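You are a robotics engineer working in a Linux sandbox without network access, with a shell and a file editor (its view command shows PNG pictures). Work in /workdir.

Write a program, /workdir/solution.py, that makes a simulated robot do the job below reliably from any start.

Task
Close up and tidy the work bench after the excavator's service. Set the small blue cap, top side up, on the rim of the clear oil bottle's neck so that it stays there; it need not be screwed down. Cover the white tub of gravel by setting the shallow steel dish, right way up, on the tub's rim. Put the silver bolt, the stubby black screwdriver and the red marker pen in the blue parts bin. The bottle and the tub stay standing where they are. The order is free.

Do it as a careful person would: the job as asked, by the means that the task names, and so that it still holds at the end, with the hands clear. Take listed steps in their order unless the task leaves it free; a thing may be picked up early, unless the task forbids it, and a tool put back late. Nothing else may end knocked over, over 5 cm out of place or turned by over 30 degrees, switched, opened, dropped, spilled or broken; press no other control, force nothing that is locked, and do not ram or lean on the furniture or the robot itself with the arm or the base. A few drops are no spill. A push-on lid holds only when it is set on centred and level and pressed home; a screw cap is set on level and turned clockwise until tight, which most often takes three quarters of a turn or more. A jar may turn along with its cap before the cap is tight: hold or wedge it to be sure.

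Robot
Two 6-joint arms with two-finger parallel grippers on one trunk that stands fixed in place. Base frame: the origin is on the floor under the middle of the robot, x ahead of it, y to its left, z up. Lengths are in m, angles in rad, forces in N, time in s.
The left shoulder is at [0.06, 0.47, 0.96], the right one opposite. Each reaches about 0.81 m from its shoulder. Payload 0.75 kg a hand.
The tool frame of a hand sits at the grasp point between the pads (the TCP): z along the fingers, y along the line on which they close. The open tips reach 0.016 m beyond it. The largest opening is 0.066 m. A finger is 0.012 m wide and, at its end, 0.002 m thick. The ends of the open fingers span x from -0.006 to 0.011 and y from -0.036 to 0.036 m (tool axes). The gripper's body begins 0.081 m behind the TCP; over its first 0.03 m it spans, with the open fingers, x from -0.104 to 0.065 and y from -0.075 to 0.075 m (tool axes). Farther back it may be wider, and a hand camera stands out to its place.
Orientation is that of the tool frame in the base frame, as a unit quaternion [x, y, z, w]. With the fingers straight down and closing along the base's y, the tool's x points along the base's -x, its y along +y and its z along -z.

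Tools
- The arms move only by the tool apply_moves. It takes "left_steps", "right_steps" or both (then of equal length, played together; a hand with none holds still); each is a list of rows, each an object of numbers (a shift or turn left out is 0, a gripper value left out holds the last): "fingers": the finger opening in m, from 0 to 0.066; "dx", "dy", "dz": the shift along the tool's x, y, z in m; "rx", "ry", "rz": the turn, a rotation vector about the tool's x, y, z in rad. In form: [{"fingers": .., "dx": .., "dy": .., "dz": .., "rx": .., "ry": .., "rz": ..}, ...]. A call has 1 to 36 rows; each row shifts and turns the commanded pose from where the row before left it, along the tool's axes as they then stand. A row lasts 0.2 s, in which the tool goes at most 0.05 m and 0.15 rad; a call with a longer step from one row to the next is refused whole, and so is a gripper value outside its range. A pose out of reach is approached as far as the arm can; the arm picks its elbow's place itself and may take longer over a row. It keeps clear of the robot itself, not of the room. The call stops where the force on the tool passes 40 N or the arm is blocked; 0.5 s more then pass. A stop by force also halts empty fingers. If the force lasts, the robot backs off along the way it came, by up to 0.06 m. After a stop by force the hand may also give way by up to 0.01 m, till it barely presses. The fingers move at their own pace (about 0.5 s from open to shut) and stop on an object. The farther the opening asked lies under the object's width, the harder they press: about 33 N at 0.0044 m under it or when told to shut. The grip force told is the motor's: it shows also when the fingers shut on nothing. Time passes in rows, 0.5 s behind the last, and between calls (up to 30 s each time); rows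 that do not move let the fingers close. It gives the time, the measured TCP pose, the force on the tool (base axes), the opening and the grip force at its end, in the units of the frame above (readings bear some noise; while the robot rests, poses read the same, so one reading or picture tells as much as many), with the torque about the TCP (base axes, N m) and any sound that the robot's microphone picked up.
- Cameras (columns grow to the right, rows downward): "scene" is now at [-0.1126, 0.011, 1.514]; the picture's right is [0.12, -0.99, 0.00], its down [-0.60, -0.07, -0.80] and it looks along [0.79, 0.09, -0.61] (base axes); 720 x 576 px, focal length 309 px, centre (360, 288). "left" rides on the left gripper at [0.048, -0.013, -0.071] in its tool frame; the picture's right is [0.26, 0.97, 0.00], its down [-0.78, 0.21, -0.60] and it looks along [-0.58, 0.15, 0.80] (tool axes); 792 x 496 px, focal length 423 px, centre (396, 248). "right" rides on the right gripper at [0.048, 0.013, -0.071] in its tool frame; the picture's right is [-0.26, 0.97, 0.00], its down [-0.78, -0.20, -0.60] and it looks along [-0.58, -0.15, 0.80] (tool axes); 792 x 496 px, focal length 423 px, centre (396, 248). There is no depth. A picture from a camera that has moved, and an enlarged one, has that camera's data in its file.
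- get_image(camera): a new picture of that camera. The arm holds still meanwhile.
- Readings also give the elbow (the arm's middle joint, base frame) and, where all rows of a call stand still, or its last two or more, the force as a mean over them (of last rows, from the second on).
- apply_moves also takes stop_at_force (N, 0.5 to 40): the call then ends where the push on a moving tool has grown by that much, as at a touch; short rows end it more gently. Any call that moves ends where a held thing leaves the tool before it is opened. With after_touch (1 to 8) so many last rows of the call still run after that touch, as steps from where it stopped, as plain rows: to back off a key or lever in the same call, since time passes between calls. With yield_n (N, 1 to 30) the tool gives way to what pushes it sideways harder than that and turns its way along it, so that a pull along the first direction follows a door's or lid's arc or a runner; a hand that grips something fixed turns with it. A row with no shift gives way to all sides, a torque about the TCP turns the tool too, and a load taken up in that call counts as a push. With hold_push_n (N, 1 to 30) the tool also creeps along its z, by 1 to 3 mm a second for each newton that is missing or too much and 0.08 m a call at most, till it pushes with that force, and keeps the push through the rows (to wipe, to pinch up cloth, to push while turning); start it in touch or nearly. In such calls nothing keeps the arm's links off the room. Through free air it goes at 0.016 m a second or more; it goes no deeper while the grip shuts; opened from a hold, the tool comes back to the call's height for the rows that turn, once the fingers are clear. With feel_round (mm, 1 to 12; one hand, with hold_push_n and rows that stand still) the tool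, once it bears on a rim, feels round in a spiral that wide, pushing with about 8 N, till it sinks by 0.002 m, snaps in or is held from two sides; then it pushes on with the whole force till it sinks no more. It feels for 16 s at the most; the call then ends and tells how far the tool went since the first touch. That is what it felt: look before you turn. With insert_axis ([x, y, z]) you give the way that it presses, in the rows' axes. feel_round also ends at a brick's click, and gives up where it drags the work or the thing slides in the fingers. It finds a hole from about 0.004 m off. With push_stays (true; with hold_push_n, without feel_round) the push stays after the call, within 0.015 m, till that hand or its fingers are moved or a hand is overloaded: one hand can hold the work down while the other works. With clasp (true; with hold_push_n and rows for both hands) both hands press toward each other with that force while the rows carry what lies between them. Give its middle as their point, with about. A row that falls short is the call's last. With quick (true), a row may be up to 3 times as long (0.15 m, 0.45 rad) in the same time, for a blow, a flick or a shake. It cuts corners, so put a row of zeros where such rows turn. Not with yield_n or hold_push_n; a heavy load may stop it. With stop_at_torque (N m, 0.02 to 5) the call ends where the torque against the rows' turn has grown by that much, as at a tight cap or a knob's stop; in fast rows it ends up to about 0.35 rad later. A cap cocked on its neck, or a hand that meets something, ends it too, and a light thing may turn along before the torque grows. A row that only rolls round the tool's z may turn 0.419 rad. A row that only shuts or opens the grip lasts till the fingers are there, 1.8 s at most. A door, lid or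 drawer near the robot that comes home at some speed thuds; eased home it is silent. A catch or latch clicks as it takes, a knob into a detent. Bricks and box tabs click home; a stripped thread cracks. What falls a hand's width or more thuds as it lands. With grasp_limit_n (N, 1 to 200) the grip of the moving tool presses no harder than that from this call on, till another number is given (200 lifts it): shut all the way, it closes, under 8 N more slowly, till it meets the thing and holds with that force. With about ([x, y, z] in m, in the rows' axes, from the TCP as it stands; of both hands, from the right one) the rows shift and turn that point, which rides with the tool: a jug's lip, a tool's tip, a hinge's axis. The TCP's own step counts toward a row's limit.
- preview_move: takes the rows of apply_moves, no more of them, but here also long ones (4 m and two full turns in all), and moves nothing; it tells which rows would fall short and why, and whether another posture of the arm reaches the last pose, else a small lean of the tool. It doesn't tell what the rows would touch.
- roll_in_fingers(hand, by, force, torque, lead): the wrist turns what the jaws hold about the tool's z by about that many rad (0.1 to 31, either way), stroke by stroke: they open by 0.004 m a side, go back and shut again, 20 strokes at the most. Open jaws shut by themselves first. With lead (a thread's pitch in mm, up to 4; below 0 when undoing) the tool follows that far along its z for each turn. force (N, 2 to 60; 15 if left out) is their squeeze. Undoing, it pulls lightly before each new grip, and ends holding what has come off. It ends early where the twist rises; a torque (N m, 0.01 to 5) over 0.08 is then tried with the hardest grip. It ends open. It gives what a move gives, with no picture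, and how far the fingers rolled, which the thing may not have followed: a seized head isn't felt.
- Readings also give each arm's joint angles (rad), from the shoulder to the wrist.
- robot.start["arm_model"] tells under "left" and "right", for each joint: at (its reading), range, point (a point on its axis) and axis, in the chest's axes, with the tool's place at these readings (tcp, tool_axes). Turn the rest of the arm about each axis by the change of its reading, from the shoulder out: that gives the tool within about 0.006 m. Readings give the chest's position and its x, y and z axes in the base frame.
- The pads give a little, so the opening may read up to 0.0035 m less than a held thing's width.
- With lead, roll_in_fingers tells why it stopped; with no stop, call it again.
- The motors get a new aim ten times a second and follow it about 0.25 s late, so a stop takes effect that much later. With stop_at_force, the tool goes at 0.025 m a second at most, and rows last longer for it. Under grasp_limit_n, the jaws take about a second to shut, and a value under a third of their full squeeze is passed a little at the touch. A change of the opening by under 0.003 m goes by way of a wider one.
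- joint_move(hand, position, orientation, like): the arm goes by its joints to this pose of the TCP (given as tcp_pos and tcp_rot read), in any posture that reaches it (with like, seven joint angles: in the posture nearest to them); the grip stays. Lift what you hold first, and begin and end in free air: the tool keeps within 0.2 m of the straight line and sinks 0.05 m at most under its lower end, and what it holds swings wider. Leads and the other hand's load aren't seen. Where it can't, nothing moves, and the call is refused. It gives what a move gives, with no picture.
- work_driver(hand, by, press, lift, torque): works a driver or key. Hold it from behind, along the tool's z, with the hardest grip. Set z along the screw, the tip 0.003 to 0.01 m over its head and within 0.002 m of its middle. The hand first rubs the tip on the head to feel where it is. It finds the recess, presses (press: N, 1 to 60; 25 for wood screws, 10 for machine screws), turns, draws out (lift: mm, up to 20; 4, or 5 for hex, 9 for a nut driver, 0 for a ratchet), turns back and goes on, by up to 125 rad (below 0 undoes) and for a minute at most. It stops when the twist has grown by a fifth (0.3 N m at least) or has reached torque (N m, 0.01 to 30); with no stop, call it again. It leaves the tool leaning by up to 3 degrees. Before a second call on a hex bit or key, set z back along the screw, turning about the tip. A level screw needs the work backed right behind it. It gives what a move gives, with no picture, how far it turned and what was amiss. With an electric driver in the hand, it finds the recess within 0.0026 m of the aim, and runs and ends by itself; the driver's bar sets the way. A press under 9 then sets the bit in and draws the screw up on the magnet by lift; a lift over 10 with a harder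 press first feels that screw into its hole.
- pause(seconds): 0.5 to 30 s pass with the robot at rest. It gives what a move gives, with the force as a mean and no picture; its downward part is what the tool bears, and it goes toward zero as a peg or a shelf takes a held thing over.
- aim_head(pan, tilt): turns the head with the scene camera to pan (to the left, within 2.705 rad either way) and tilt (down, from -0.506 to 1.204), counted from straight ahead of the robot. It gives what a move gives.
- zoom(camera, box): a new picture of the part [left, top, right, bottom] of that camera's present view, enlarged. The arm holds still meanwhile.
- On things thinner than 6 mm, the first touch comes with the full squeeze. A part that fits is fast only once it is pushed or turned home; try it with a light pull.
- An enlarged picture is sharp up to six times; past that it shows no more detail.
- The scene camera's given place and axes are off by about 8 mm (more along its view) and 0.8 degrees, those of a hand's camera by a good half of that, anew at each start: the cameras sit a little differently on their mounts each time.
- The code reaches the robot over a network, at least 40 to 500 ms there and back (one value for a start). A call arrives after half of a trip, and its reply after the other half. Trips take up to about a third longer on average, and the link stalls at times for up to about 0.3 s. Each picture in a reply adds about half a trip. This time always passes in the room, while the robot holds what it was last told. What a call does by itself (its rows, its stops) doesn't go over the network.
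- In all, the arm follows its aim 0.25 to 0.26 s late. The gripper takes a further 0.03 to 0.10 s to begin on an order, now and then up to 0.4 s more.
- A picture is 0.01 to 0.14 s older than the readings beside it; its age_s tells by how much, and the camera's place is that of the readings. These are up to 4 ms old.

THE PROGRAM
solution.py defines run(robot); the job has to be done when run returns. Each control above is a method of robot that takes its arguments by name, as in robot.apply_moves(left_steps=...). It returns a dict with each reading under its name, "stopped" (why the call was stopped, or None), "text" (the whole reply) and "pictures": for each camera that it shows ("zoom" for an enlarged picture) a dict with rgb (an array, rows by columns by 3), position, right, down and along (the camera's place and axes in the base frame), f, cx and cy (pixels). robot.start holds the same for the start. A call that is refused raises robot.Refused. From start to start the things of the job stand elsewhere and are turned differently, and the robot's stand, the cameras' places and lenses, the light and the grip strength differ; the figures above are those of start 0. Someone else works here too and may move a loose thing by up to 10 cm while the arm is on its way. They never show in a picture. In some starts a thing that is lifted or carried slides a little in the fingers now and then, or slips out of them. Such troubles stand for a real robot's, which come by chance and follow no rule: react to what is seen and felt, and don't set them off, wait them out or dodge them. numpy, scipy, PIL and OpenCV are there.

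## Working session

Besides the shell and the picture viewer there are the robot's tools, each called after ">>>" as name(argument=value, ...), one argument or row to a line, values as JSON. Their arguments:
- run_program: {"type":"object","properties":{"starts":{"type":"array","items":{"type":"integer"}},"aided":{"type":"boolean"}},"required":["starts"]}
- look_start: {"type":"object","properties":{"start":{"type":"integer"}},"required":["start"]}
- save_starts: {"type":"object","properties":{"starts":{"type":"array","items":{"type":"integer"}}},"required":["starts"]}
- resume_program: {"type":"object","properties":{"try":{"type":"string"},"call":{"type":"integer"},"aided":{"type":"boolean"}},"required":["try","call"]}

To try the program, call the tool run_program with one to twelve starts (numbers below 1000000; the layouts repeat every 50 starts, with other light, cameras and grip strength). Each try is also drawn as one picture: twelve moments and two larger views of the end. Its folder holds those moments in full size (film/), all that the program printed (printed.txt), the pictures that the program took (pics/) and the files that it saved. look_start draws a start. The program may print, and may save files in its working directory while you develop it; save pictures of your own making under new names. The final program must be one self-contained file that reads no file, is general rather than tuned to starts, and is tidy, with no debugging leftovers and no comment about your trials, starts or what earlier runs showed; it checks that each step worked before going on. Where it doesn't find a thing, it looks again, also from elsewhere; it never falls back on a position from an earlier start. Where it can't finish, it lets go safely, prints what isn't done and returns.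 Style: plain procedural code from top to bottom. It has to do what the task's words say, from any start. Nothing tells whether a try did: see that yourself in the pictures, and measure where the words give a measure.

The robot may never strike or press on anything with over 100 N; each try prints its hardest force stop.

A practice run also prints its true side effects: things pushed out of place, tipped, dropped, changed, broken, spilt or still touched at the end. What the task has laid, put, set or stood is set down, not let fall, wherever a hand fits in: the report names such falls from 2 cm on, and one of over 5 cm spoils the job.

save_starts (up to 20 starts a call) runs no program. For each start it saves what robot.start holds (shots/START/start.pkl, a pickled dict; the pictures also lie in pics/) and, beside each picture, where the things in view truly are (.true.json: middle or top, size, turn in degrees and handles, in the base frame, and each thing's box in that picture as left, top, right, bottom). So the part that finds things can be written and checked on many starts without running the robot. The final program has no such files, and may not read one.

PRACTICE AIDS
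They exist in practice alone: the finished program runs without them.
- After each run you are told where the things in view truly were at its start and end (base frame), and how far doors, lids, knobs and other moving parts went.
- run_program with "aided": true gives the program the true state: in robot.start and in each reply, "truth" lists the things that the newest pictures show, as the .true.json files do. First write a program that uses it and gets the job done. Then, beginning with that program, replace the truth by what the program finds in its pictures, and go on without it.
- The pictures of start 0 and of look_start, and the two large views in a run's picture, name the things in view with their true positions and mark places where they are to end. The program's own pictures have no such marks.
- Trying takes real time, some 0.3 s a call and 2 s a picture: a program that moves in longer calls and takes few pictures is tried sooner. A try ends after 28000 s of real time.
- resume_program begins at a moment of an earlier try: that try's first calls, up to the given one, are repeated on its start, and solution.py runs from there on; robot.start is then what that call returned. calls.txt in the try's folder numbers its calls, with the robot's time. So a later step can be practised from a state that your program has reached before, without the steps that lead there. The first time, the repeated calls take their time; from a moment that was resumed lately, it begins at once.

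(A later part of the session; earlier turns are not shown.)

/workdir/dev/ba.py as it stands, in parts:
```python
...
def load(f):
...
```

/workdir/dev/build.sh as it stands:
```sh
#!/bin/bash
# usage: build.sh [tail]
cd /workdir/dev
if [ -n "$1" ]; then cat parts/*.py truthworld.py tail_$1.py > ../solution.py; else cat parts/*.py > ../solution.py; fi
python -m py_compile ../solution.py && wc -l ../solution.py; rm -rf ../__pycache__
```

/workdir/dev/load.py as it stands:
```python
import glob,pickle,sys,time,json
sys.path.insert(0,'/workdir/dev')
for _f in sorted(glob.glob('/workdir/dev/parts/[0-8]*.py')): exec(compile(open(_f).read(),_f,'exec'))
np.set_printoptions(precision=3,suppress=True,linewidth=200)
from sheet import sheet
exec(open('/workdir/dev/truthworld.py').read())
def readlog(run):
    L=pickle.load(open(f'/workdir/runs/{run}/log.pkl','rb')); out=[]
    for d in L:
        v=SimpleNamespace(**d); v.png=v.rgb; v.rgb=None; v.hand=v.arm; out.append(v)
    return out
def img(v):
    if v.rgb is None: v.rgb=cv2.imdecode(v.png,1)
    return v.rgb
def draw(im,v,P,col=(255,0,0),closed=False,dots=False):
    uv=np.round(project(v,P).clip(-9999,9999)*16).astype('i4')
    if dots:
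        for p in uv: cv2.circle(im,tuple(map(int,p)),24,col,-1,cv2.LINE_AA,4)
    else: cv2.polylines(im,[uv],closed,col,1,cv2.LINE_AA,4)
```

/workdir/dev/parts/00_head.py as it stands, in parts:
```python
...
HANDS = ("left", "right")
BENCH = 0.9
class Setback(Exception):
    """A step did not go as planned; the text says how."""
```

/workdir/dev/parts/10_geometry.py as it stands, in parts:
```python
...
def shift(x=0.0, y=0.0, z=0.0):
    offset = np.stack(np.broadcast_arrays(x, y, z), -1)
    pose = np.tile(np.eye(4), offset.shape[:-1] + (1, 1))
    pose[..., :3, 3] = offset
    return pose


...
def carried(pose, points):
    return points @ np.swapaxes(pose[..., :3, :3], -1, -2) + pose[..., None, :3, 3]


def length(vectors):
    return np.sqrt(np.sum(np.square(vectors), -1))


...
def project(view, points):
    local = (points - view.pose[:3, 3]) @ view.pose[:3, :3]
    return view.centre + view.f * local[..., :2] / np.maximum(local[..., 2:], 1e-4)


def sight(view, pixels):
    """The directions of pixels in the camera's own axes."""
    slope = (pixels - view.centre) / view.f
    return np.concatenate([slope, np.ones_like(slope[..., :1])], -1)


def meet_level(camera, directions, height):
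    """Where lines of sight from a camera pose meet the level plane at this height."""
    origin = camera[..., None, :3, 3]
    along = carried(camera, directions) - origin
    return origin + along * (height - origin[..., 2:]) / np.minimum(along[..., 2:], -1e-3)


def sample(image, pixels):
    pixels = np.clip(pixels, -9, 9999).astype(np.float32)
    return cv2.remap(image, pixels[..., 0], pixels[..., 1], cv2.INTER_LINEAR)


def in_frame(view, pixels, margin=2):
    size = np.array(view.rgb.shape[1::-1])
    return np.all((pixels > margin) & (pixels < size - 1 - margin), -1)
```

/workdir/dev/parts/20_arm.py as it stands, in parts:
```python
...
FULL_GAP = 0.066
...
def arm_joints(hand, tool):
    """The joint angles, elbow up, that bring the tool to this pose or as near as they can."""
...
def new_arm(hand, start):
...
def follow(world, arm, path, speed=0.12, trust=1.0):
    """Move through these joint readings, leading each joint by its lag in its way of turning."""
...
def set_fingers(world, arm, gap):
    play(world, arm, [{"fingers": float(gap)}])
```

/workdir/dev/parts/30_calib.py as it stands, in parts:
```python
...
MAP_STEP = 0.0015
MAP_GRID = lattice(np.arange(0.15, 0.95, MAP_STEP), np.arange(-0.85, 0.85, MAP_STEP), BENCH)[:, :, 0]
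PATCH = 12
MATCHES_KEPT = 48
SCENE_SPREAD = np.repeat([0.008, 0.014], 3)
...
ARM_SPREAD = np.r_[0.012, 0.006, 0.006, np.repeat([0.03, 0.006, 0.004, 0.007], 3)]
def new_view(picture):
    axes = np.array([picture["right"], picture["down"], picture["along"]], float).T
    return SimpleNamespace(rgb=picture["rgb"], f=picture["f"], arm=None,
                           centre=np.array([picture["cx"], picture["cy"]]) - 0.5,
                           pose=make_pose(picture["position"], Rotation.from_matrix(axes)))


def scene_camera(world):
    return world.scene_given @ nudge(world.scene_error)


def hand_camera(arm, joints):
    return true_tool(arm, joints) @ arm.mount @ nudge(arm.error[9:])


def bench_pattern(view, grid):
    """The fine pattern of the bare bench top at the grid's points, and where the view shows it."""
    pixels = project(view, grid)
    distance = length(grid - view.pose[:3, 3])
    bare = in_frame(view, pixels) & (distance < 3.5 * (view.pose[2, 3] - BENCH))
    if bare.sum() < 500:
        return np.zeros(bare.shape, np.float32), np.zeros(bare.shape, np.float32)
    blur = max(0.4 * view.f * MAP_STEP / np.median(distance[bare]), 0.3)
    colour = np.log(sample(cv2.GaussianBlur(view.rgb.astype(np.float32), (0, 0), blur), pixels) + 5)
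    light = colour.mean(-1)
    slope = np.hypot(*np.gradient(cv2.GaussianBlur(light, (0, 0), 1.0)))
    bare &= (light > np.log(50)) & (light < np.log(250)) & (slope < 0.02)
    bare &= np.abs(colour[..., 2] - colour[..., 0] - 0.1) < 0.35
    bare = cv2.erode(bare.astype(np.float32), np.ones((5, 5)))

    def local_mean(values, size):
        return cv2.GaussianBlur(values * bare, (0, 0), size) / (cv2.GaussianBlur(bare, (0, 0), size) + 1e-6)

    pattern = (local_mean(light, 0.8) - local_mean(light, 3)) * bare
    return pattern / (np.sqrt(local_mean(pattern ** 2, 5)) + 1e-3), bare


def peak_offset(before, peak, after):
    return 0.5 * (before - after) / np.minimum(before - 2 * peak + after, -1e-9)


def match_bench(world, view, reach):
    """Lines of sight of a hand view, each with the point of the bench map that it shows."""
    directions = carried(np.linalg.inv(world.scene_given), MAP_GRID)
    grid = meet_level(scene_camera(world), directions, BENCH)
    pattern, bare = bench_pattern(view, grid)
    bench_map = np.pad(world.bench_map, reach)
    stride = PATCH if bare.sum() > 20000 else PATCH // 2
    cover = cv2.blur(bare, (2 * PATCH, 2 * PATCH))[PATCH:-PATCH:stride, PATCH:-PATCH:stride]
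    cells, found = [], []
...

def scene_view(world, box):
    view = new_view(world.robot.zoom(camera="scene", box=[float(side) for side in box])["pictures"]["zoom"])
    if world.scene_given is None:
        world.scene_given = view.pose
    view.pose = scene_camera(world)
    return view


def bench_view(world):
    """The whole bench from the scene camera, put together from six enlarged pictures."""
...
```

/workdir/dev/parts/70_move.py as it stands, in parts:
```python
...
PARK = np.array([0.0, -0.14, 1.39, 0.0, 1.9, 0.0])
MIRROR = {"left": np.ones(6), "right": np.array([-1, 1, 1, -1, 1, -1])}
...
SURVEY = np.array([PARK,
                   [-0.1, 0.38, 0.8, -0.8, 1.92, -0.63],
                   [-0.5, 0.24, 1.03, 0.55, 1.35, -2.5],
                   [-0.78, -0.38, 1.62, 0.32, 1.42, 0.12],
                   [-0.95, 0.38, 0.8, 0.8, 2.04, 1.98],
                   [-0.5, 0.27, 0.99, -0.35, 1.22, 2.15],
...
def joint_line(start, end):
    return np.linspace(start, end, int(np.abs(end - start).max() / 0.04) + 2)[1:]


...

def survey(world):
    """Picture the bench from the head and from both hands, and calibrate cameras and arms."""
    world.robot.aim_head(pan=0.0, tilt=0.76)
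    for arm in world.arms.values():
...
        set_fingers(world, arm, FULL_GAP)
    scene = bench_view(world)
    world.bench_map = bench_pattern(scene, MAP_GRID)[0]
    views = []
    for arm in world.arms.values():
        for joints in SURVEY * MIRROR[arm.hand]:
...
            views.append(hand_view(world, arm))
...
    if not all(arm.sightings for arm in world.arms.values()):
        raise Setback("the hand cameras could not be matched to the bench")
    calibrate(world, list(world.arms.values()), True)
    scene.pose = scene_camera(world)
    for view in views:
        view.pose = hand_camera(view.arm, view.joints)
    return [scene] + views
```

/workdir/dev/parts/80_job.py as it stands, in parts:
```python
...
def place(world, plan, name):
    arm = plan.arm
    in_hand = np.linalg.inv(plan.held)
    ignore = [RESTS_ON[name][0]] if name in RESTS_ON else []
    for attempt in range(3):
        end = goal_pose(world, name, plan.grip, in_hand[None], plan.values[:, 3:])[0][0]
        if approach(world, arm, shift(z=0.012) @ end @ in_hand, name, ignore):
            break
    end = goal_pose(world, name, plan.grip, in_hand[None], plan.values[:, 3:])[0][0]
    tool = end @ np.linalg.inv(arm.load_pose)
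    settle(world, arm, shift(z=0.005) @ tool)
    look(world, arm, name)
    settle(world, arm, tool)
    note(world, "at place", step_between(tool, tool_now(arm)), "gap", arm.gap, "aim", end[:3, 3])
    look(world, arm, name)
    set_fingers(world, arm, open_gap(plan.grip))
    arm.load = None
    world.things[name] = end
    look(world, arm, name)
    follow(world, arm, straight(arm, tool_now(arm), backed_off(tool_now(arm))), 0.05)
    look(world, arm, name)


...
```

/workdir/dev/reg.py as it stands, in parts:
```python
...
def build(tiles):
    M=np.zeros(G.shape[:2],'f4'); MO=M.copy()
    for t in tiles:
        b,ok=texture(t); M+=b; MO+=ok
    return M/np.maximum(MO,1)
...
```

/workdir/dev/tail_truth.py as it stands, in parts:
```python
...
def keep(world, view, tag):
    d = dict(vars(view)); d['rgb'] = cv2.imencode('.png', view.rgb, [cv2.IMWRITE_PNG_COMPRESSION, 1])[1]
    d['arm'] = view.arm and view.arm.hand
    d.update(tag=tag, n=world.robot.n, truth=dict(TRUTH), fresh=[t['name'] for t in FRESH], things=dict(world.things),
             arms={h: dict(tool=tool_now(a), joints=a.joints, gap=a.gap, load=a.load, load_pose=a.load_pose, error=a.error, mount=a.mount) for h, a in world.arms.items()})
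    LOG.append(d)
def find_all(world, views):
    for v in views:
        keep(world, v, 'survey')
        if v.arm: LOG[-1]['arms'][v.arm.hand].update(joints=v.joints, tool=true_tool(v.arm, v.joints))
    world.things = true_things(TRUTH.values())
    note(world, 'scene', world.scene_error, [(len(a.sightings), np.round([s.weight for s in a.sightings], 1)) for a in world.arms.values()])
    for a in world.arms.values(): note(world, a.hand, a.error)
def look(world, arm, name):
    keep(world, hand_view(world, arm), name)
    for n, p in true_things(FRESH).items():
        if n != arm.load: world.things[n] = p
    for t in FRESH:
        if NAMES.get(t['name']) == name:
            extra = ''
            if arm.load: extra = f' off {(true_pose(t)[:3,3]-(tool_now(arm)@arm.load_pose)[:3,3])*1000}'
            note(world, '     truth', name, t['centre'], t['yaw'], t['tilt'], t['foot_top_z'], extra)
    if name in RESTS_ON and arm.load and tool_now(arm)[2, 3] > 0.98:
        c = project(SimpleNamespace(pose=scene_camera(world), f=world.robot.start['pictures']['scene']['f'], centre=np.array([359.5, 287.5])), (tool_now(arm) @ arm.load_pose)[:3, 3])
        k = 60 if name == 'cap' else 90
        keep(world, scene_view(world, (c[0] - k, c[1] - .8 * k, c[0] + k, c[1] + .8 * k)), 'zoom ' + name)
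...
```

View /tmp/m.png

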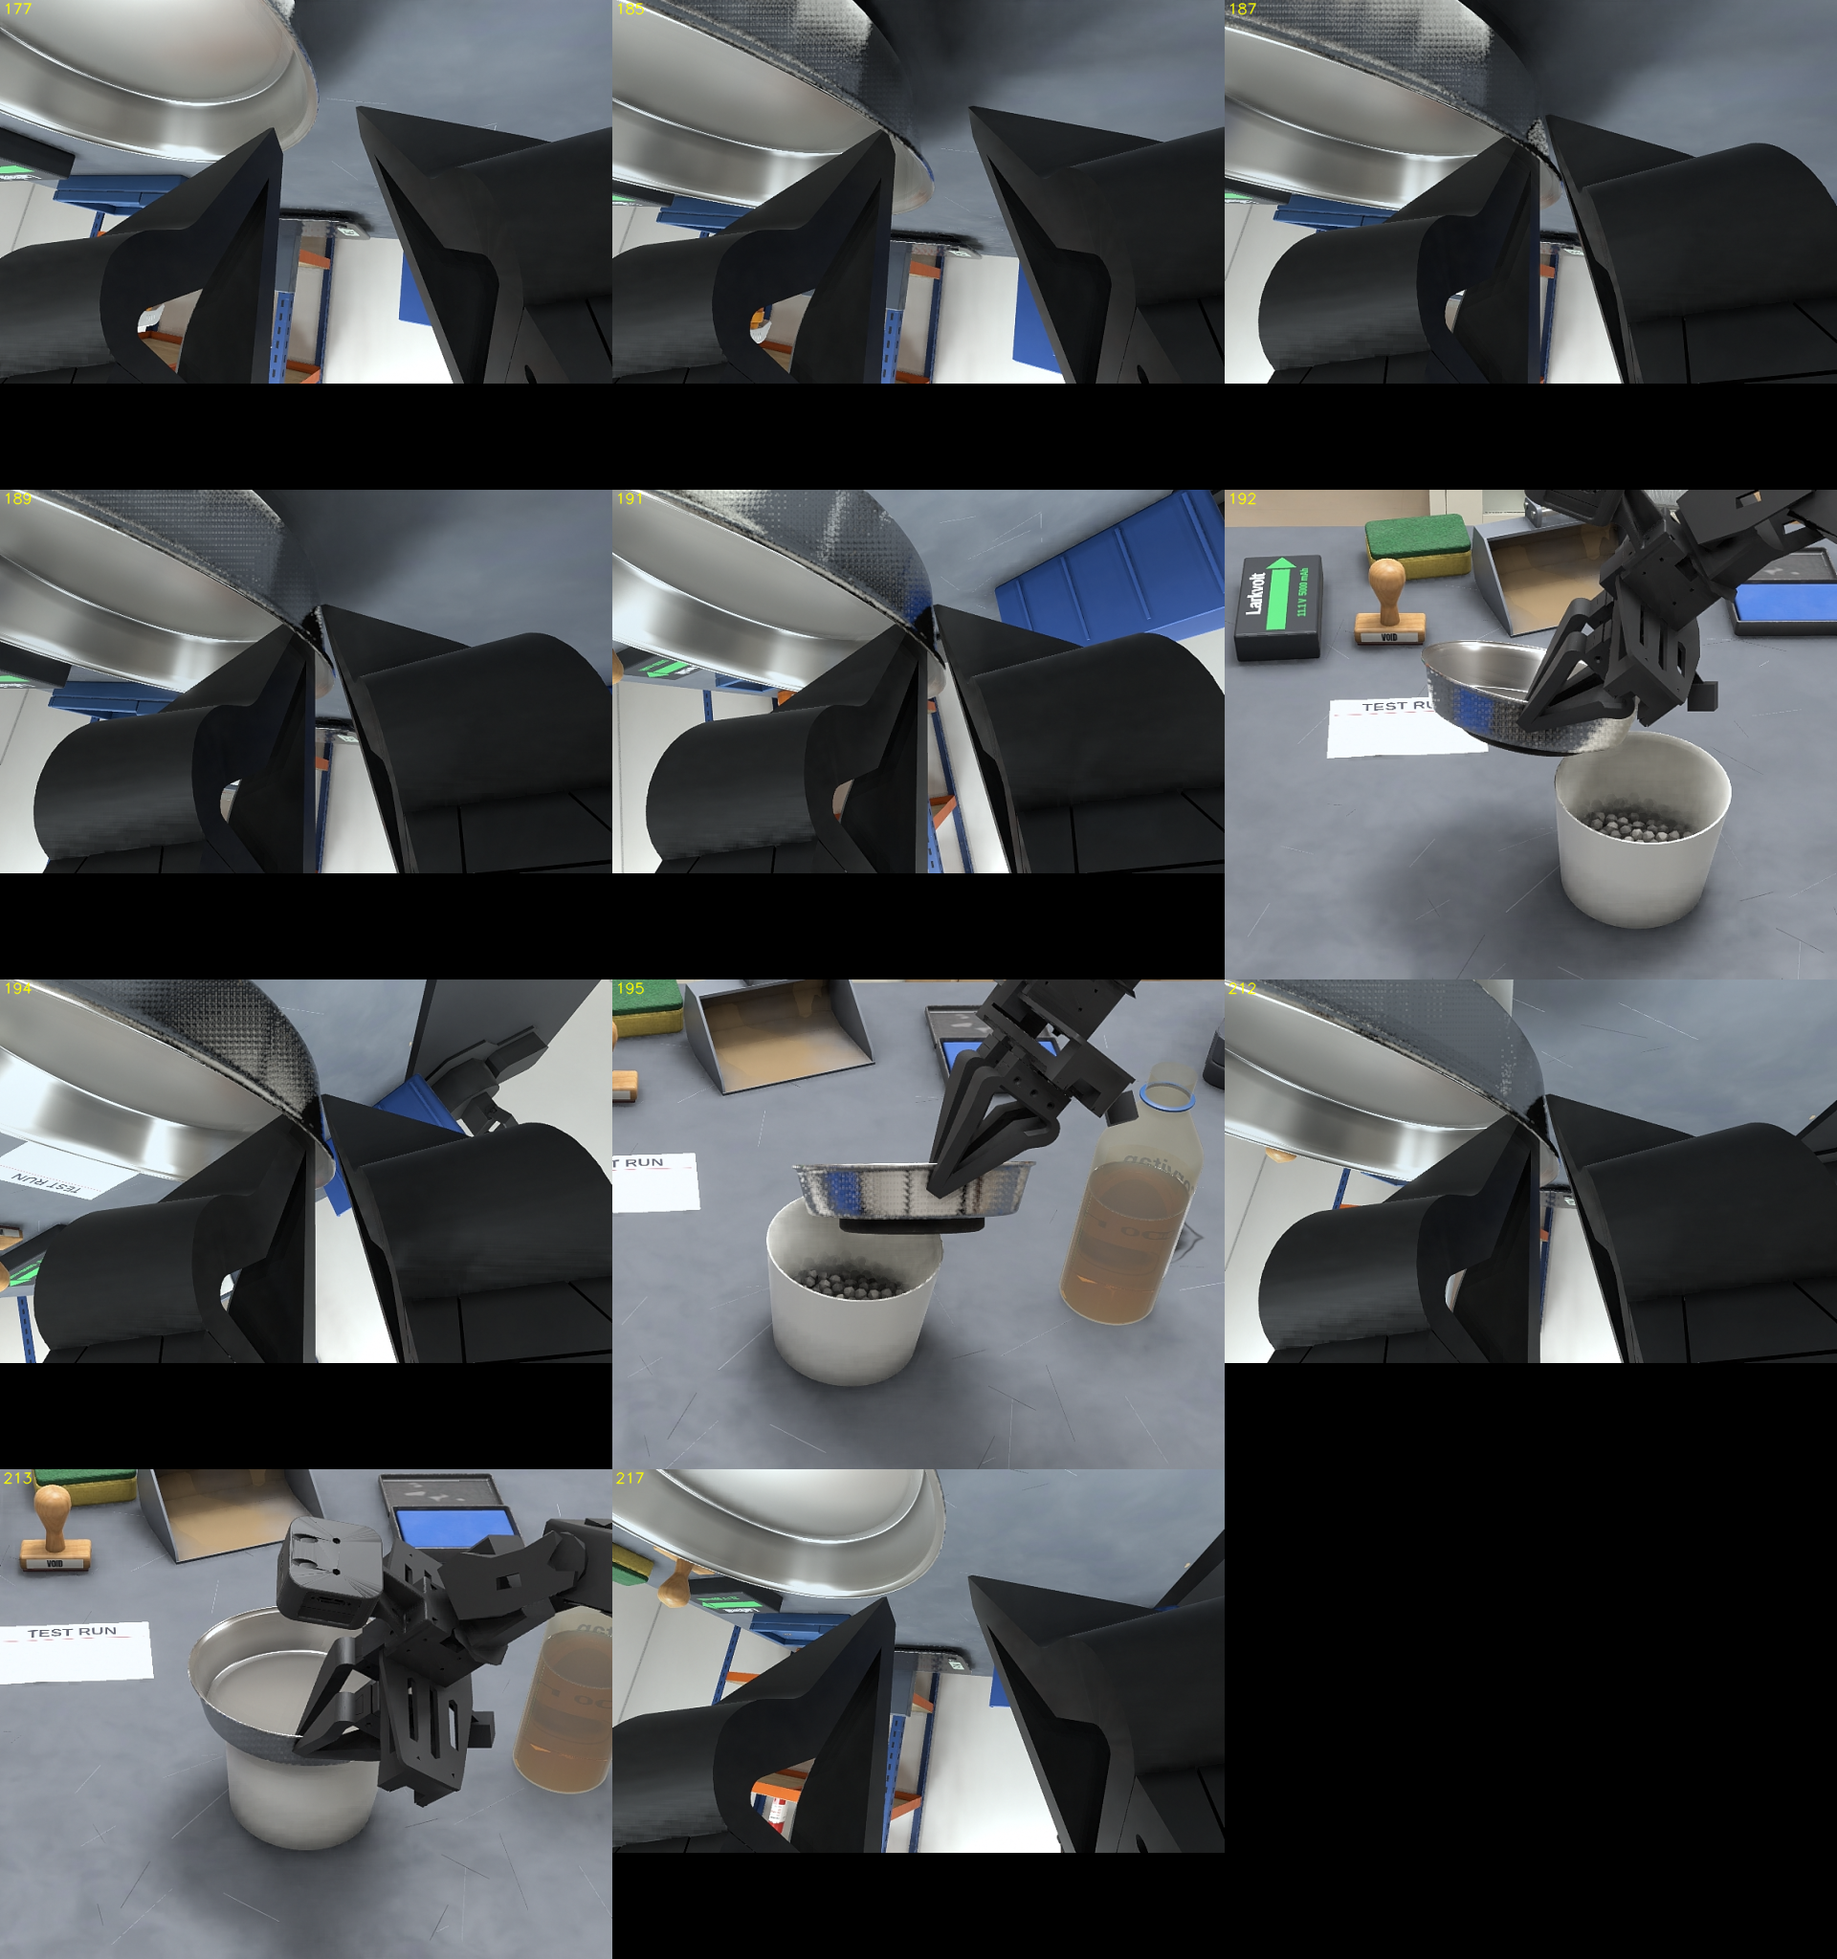

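```bash
cd /workdir
python - <<'E'
p='dev/parts/30_calib.py'; s=open(p).read()
a=s.index("def bench_pattern"); b=s.index("def peak_offset")
s=s[:a]+'''def shows_bench(view, points):
    near = length(points - view.pose[:3, 3]) < 3.5 * (view.pose[2, 3] - BENCH)
    return near & in_frame(view, project(view, points))


def bench_pattern(view, grid):
    """The fine pattern of the bare bench top at the grid's points, and where the view shows it."""
    bare = shows_bench(view, grid)
    blur = max(0.4 * view.f * MAP_STEP / np.median(length(grid[bare] - view.pose[:3, 3])), 0.3)
    colour = np.log(sample(cv2.GaussianBlur(view.rgb.astype(np.float32), (0, 0), blur), project(view, grid)) + 5)
    light = colour.mean(-1)
    slope = np.hypot(*np.gradient(cv2.GaussianBlur(light, (0, 0), 1.0)))
    bare &= (light > np.log(50)) & (light < np.log(250)) & (slope < 0.02)
    bare &= np.abs(colour[..., 2] - colour[..., 0] - 0.1) < 0.35
    bare = cv2.erode(bare.astype(np.float32), np.ones((5, 5)))

    def local_mean(values, size):
        return cv2.GaussianBlur(values * bare, (0, 0), size) / (cv2.GaussianBlur(bare, (0, 0), size) + 1e-6)

    pattern = (local_mean(light, 0.8) - local_mean(light, 3)) * bare
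    return pattern / (np.sqrt(local_mean(pattern ** 2, 5)) + 1e-3), bare


'''+s[b:]
a=s.index("def match_bench"); b=s.index("def scene_view")
s=s[:a]+'''def mapped_to_bench(world, points):
    """The map is drawn by the scene camera's given pose; this is where its points really lie."""
    return meet_level(scene_camera(world), carried(np.linalg.inv(world.scene_given), points), BENCH)


def match_bench(world, view, reach):
    """Lines of sight of a hand view, each with the point of the bench map that it shows."""
    shown = np.argwhere(shows_bench(view, mapped_to_bench(world, MAP_GRID[::8, ::8]))) * 8
    if len(shown) < 60:
        return None
    low, high = shown.min(0), shown.max(0)
    grid = mapped_to_bench(world, MAP_GRID[low[0]:high[0] + 1, low[1]:high[1] + 1])
    pattern, bare = bench_pattern(view, grid)
    bench_map = np.pad(world.bench_map, reach)[low[0]:, low[1]:]
    stride = int(np.clip(np.sqrt(bare.sum() / 350), 5, 20))
    cover = cv2.blur(bare, (2 * PATCH, 2 * PATCH))[PATCH:-PATCH:stride, PATCH:-PATCH:stride]
    cells, found = [], []
    for i, j in np.argwhere(cover > 0.65) * stride:
        patch = pattern[i:i + 2 * PATCH, j:j + 2 * PATCH]
        area = bench_map[i:i + 2 * (PATCH + reach), j:j + 2 * (PATCH + reach)]
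        score = cv2.matchTemplate(area, patch, cv2.TM_CCORR) / (np.sum(patch ** 2) + 1e-6)
        a, b = np.unravel_index(score.argmax(), score.shape)
        if score[a, b] > 0.3 and 0 < min(a, b) and max(a, b) < 2 * reach:
            cells.append((i + PATCH, j + PATCH))
            found.append((i + PATCH - reach + a + peak_offset(*score[a - 1:a + 2, b]),
                          j + PATCH - reach + b + peak_offset(*score[a, b - 1:b + 2])))
    if len(cells) < 20:
        return None
    cells, found = np.array(cells), np.array(found)
    agree = np.flatnonzero(cv2.findHomography(cells.astype(float), found, cv2.RANSAC, 1.5, maxIters=5000)[1])
    if len(agree) < max(20, (0.5 if reach < PATCH else 0.12) * len(cells)):
        return None
    kept = agree[np.linspace(0, len(agree) - 1, MATCHES_KEPT).astype(int)]
    return SimpleNamespace(joints=view.joints, weight=min(np.sqrt(len(agree)) * stride / 140, 1),
                           directions=sight(view, project(view, grid[tuple(cells[kept].T)])),
                           points=MAP_GRID[low[0], low[1], :2] + found[kept] * MAP_STEP)


def calibrate(world, arms, with_scene=False):
    """Fit the errors of these arms, and maybe of the scene camera, to all bench matches so far."""
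    data = [{key: np.array([vars(seen)[key] for seen in arm.sightings])
             for key in ("joints", "directions", "points", "weight")} for arm in arms]
    spread = np.concatenate([ARM_SPREAD] * len(arms) + [SCENE_SPREAD] * with_scene)

    def misfit(scaled):
        errors = scaled * spread
        if with_scene:
            world.scene_error = errors[-6:]
        parts = [scaled]
        for index, (arm, seen) in enumerate(zip(arms, data)):
            arm.error = errors[15 * index:15 * index + 15]
            points = meet_level(hand_camera(arm, seen["joints"]), seen["directions"], BENCH)
            mapped = meet_level(world.scene_given, carried(np.linalg.inv(scene_camera(world)), points), BENCH)
            miss = (mapped[..., :2] - seen["points"]) / 0.001
            tamed = miss / (1 + length(miss)[..., None] ** 2) ** 0.25
            parts.append((tamed * seen["weight"][:, None, None]).ravel())
        return np.concatenate(parts)

    start = np.concatenate([arm.error for arm in arms] + [world.scene_error] * with_scene)
    misfit(least_squares(misfit, start / spread, ftol=1e-4, max_nfev=25).x)


def register(world, view, reach):
    """Match a hand view to the bench map and refine its arm's calibration by it."""
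    view.pose = hand_camera(view.arm, view.joints)
    seen = match_bench(world, view, reach)
    if seen is not None:
        view.arm.sightings = [old for old in view.arm.sightings if old.joints is not view.joints] + [seen]
        calibrate(world, [view.arm])
        view.pose = hand_camera(view.arm, view.joints)


def hand_view(world, arm):
    view = new_view(world.robot.get_image(camera=arm.hand)["pictures"][arm.hand])
    view.arm, view.gap = arm, arm.gap
    view.joints = arm.joints = arm_joints(arm.hand, view.pose @ np.linalg.inv(arm.mount))
    view.pose = hand_camera(arm, view.joints)
    return view


'''+s[b:]
open(p,'w').write(s)
p='dev/parts/70_move.py'; s=open(p).read()
a=s.index("def survey")
s=s[:a]+'''def survey(world):
    """Picture the bench from both hands and from the head, and calibrate cameras and arms."""
    arms = list(world.arms.values())
    world.robot.aim_head(pan=0.0, tilt=0.76)
    for arm in arms:
        follow(world, arm, joint_line(arm.joints, PARK), 0.2)
        set_fingers(world, arm, FULL_GAP)
    views = []
    for arm in arms:
        for joints in SURVEY * MIRROR[arm.hand]:
            follow(world, arm, joint_line(arm.joints, joints), 0.22)
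            views.append(hand_view(world, arm))
        follow(world, arm, joint_line(arm.joints, PARK), 0.22)
    scene = bench_view(world)
    world.bench_map = bench_pattern(scene, MAP_GRID)[0]
    for reach in (45, 6):
        for view in views:
            register(world, view, reach)
        if not all(arm.sightings for arm in arms):
            raise Setback("the hand cameras could not be matched to the bench")
        calibrate(world, arms, with_scene=True)
    scene.pose = scene_camera(world)
    for view in views:
        view.pose = hand_camera(view.arm, view.joints)
    return [scene] + views


'''
open(p,'w').write(s)
p='dev/parts/80_job.py'; s=open(p).read()
s=s.replace("shift(z=0.012) @ end @ in_hand","shift(z=0.012) @ end @ plan.held")
open(p,'w').write(s)
s=open('dev/tail_truth.py').read()
s=s.replace("    keep(world, hand_view(world, arm), name)","    v = hand_view(world, arm); register(world, v, 8); keep(world, v, name)")
s=s.replace("d.update(tag=tag,","d.update(scene_given=world.scene_given, scene_error=world.scene_error, tag=tag,")
open('dev/tail_truth.py','w').write(s)
open('dev/tail_survey.py','w').write(s+'''
def _run(robot):
    world = SimpleNamespace(robot=robot, arms={hand: new_arm(hand, robot.start) for hand in HANDS}, scene_given=None, scene_error=np.zeros(6), things={}, random=np.random.default_rng(0))
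    find_all(world, survey(world))
''')
E
dev/build.sh survey; rm -rf runs/009* runs/010_start3/pics
```

```text
840 ../solution.py
```

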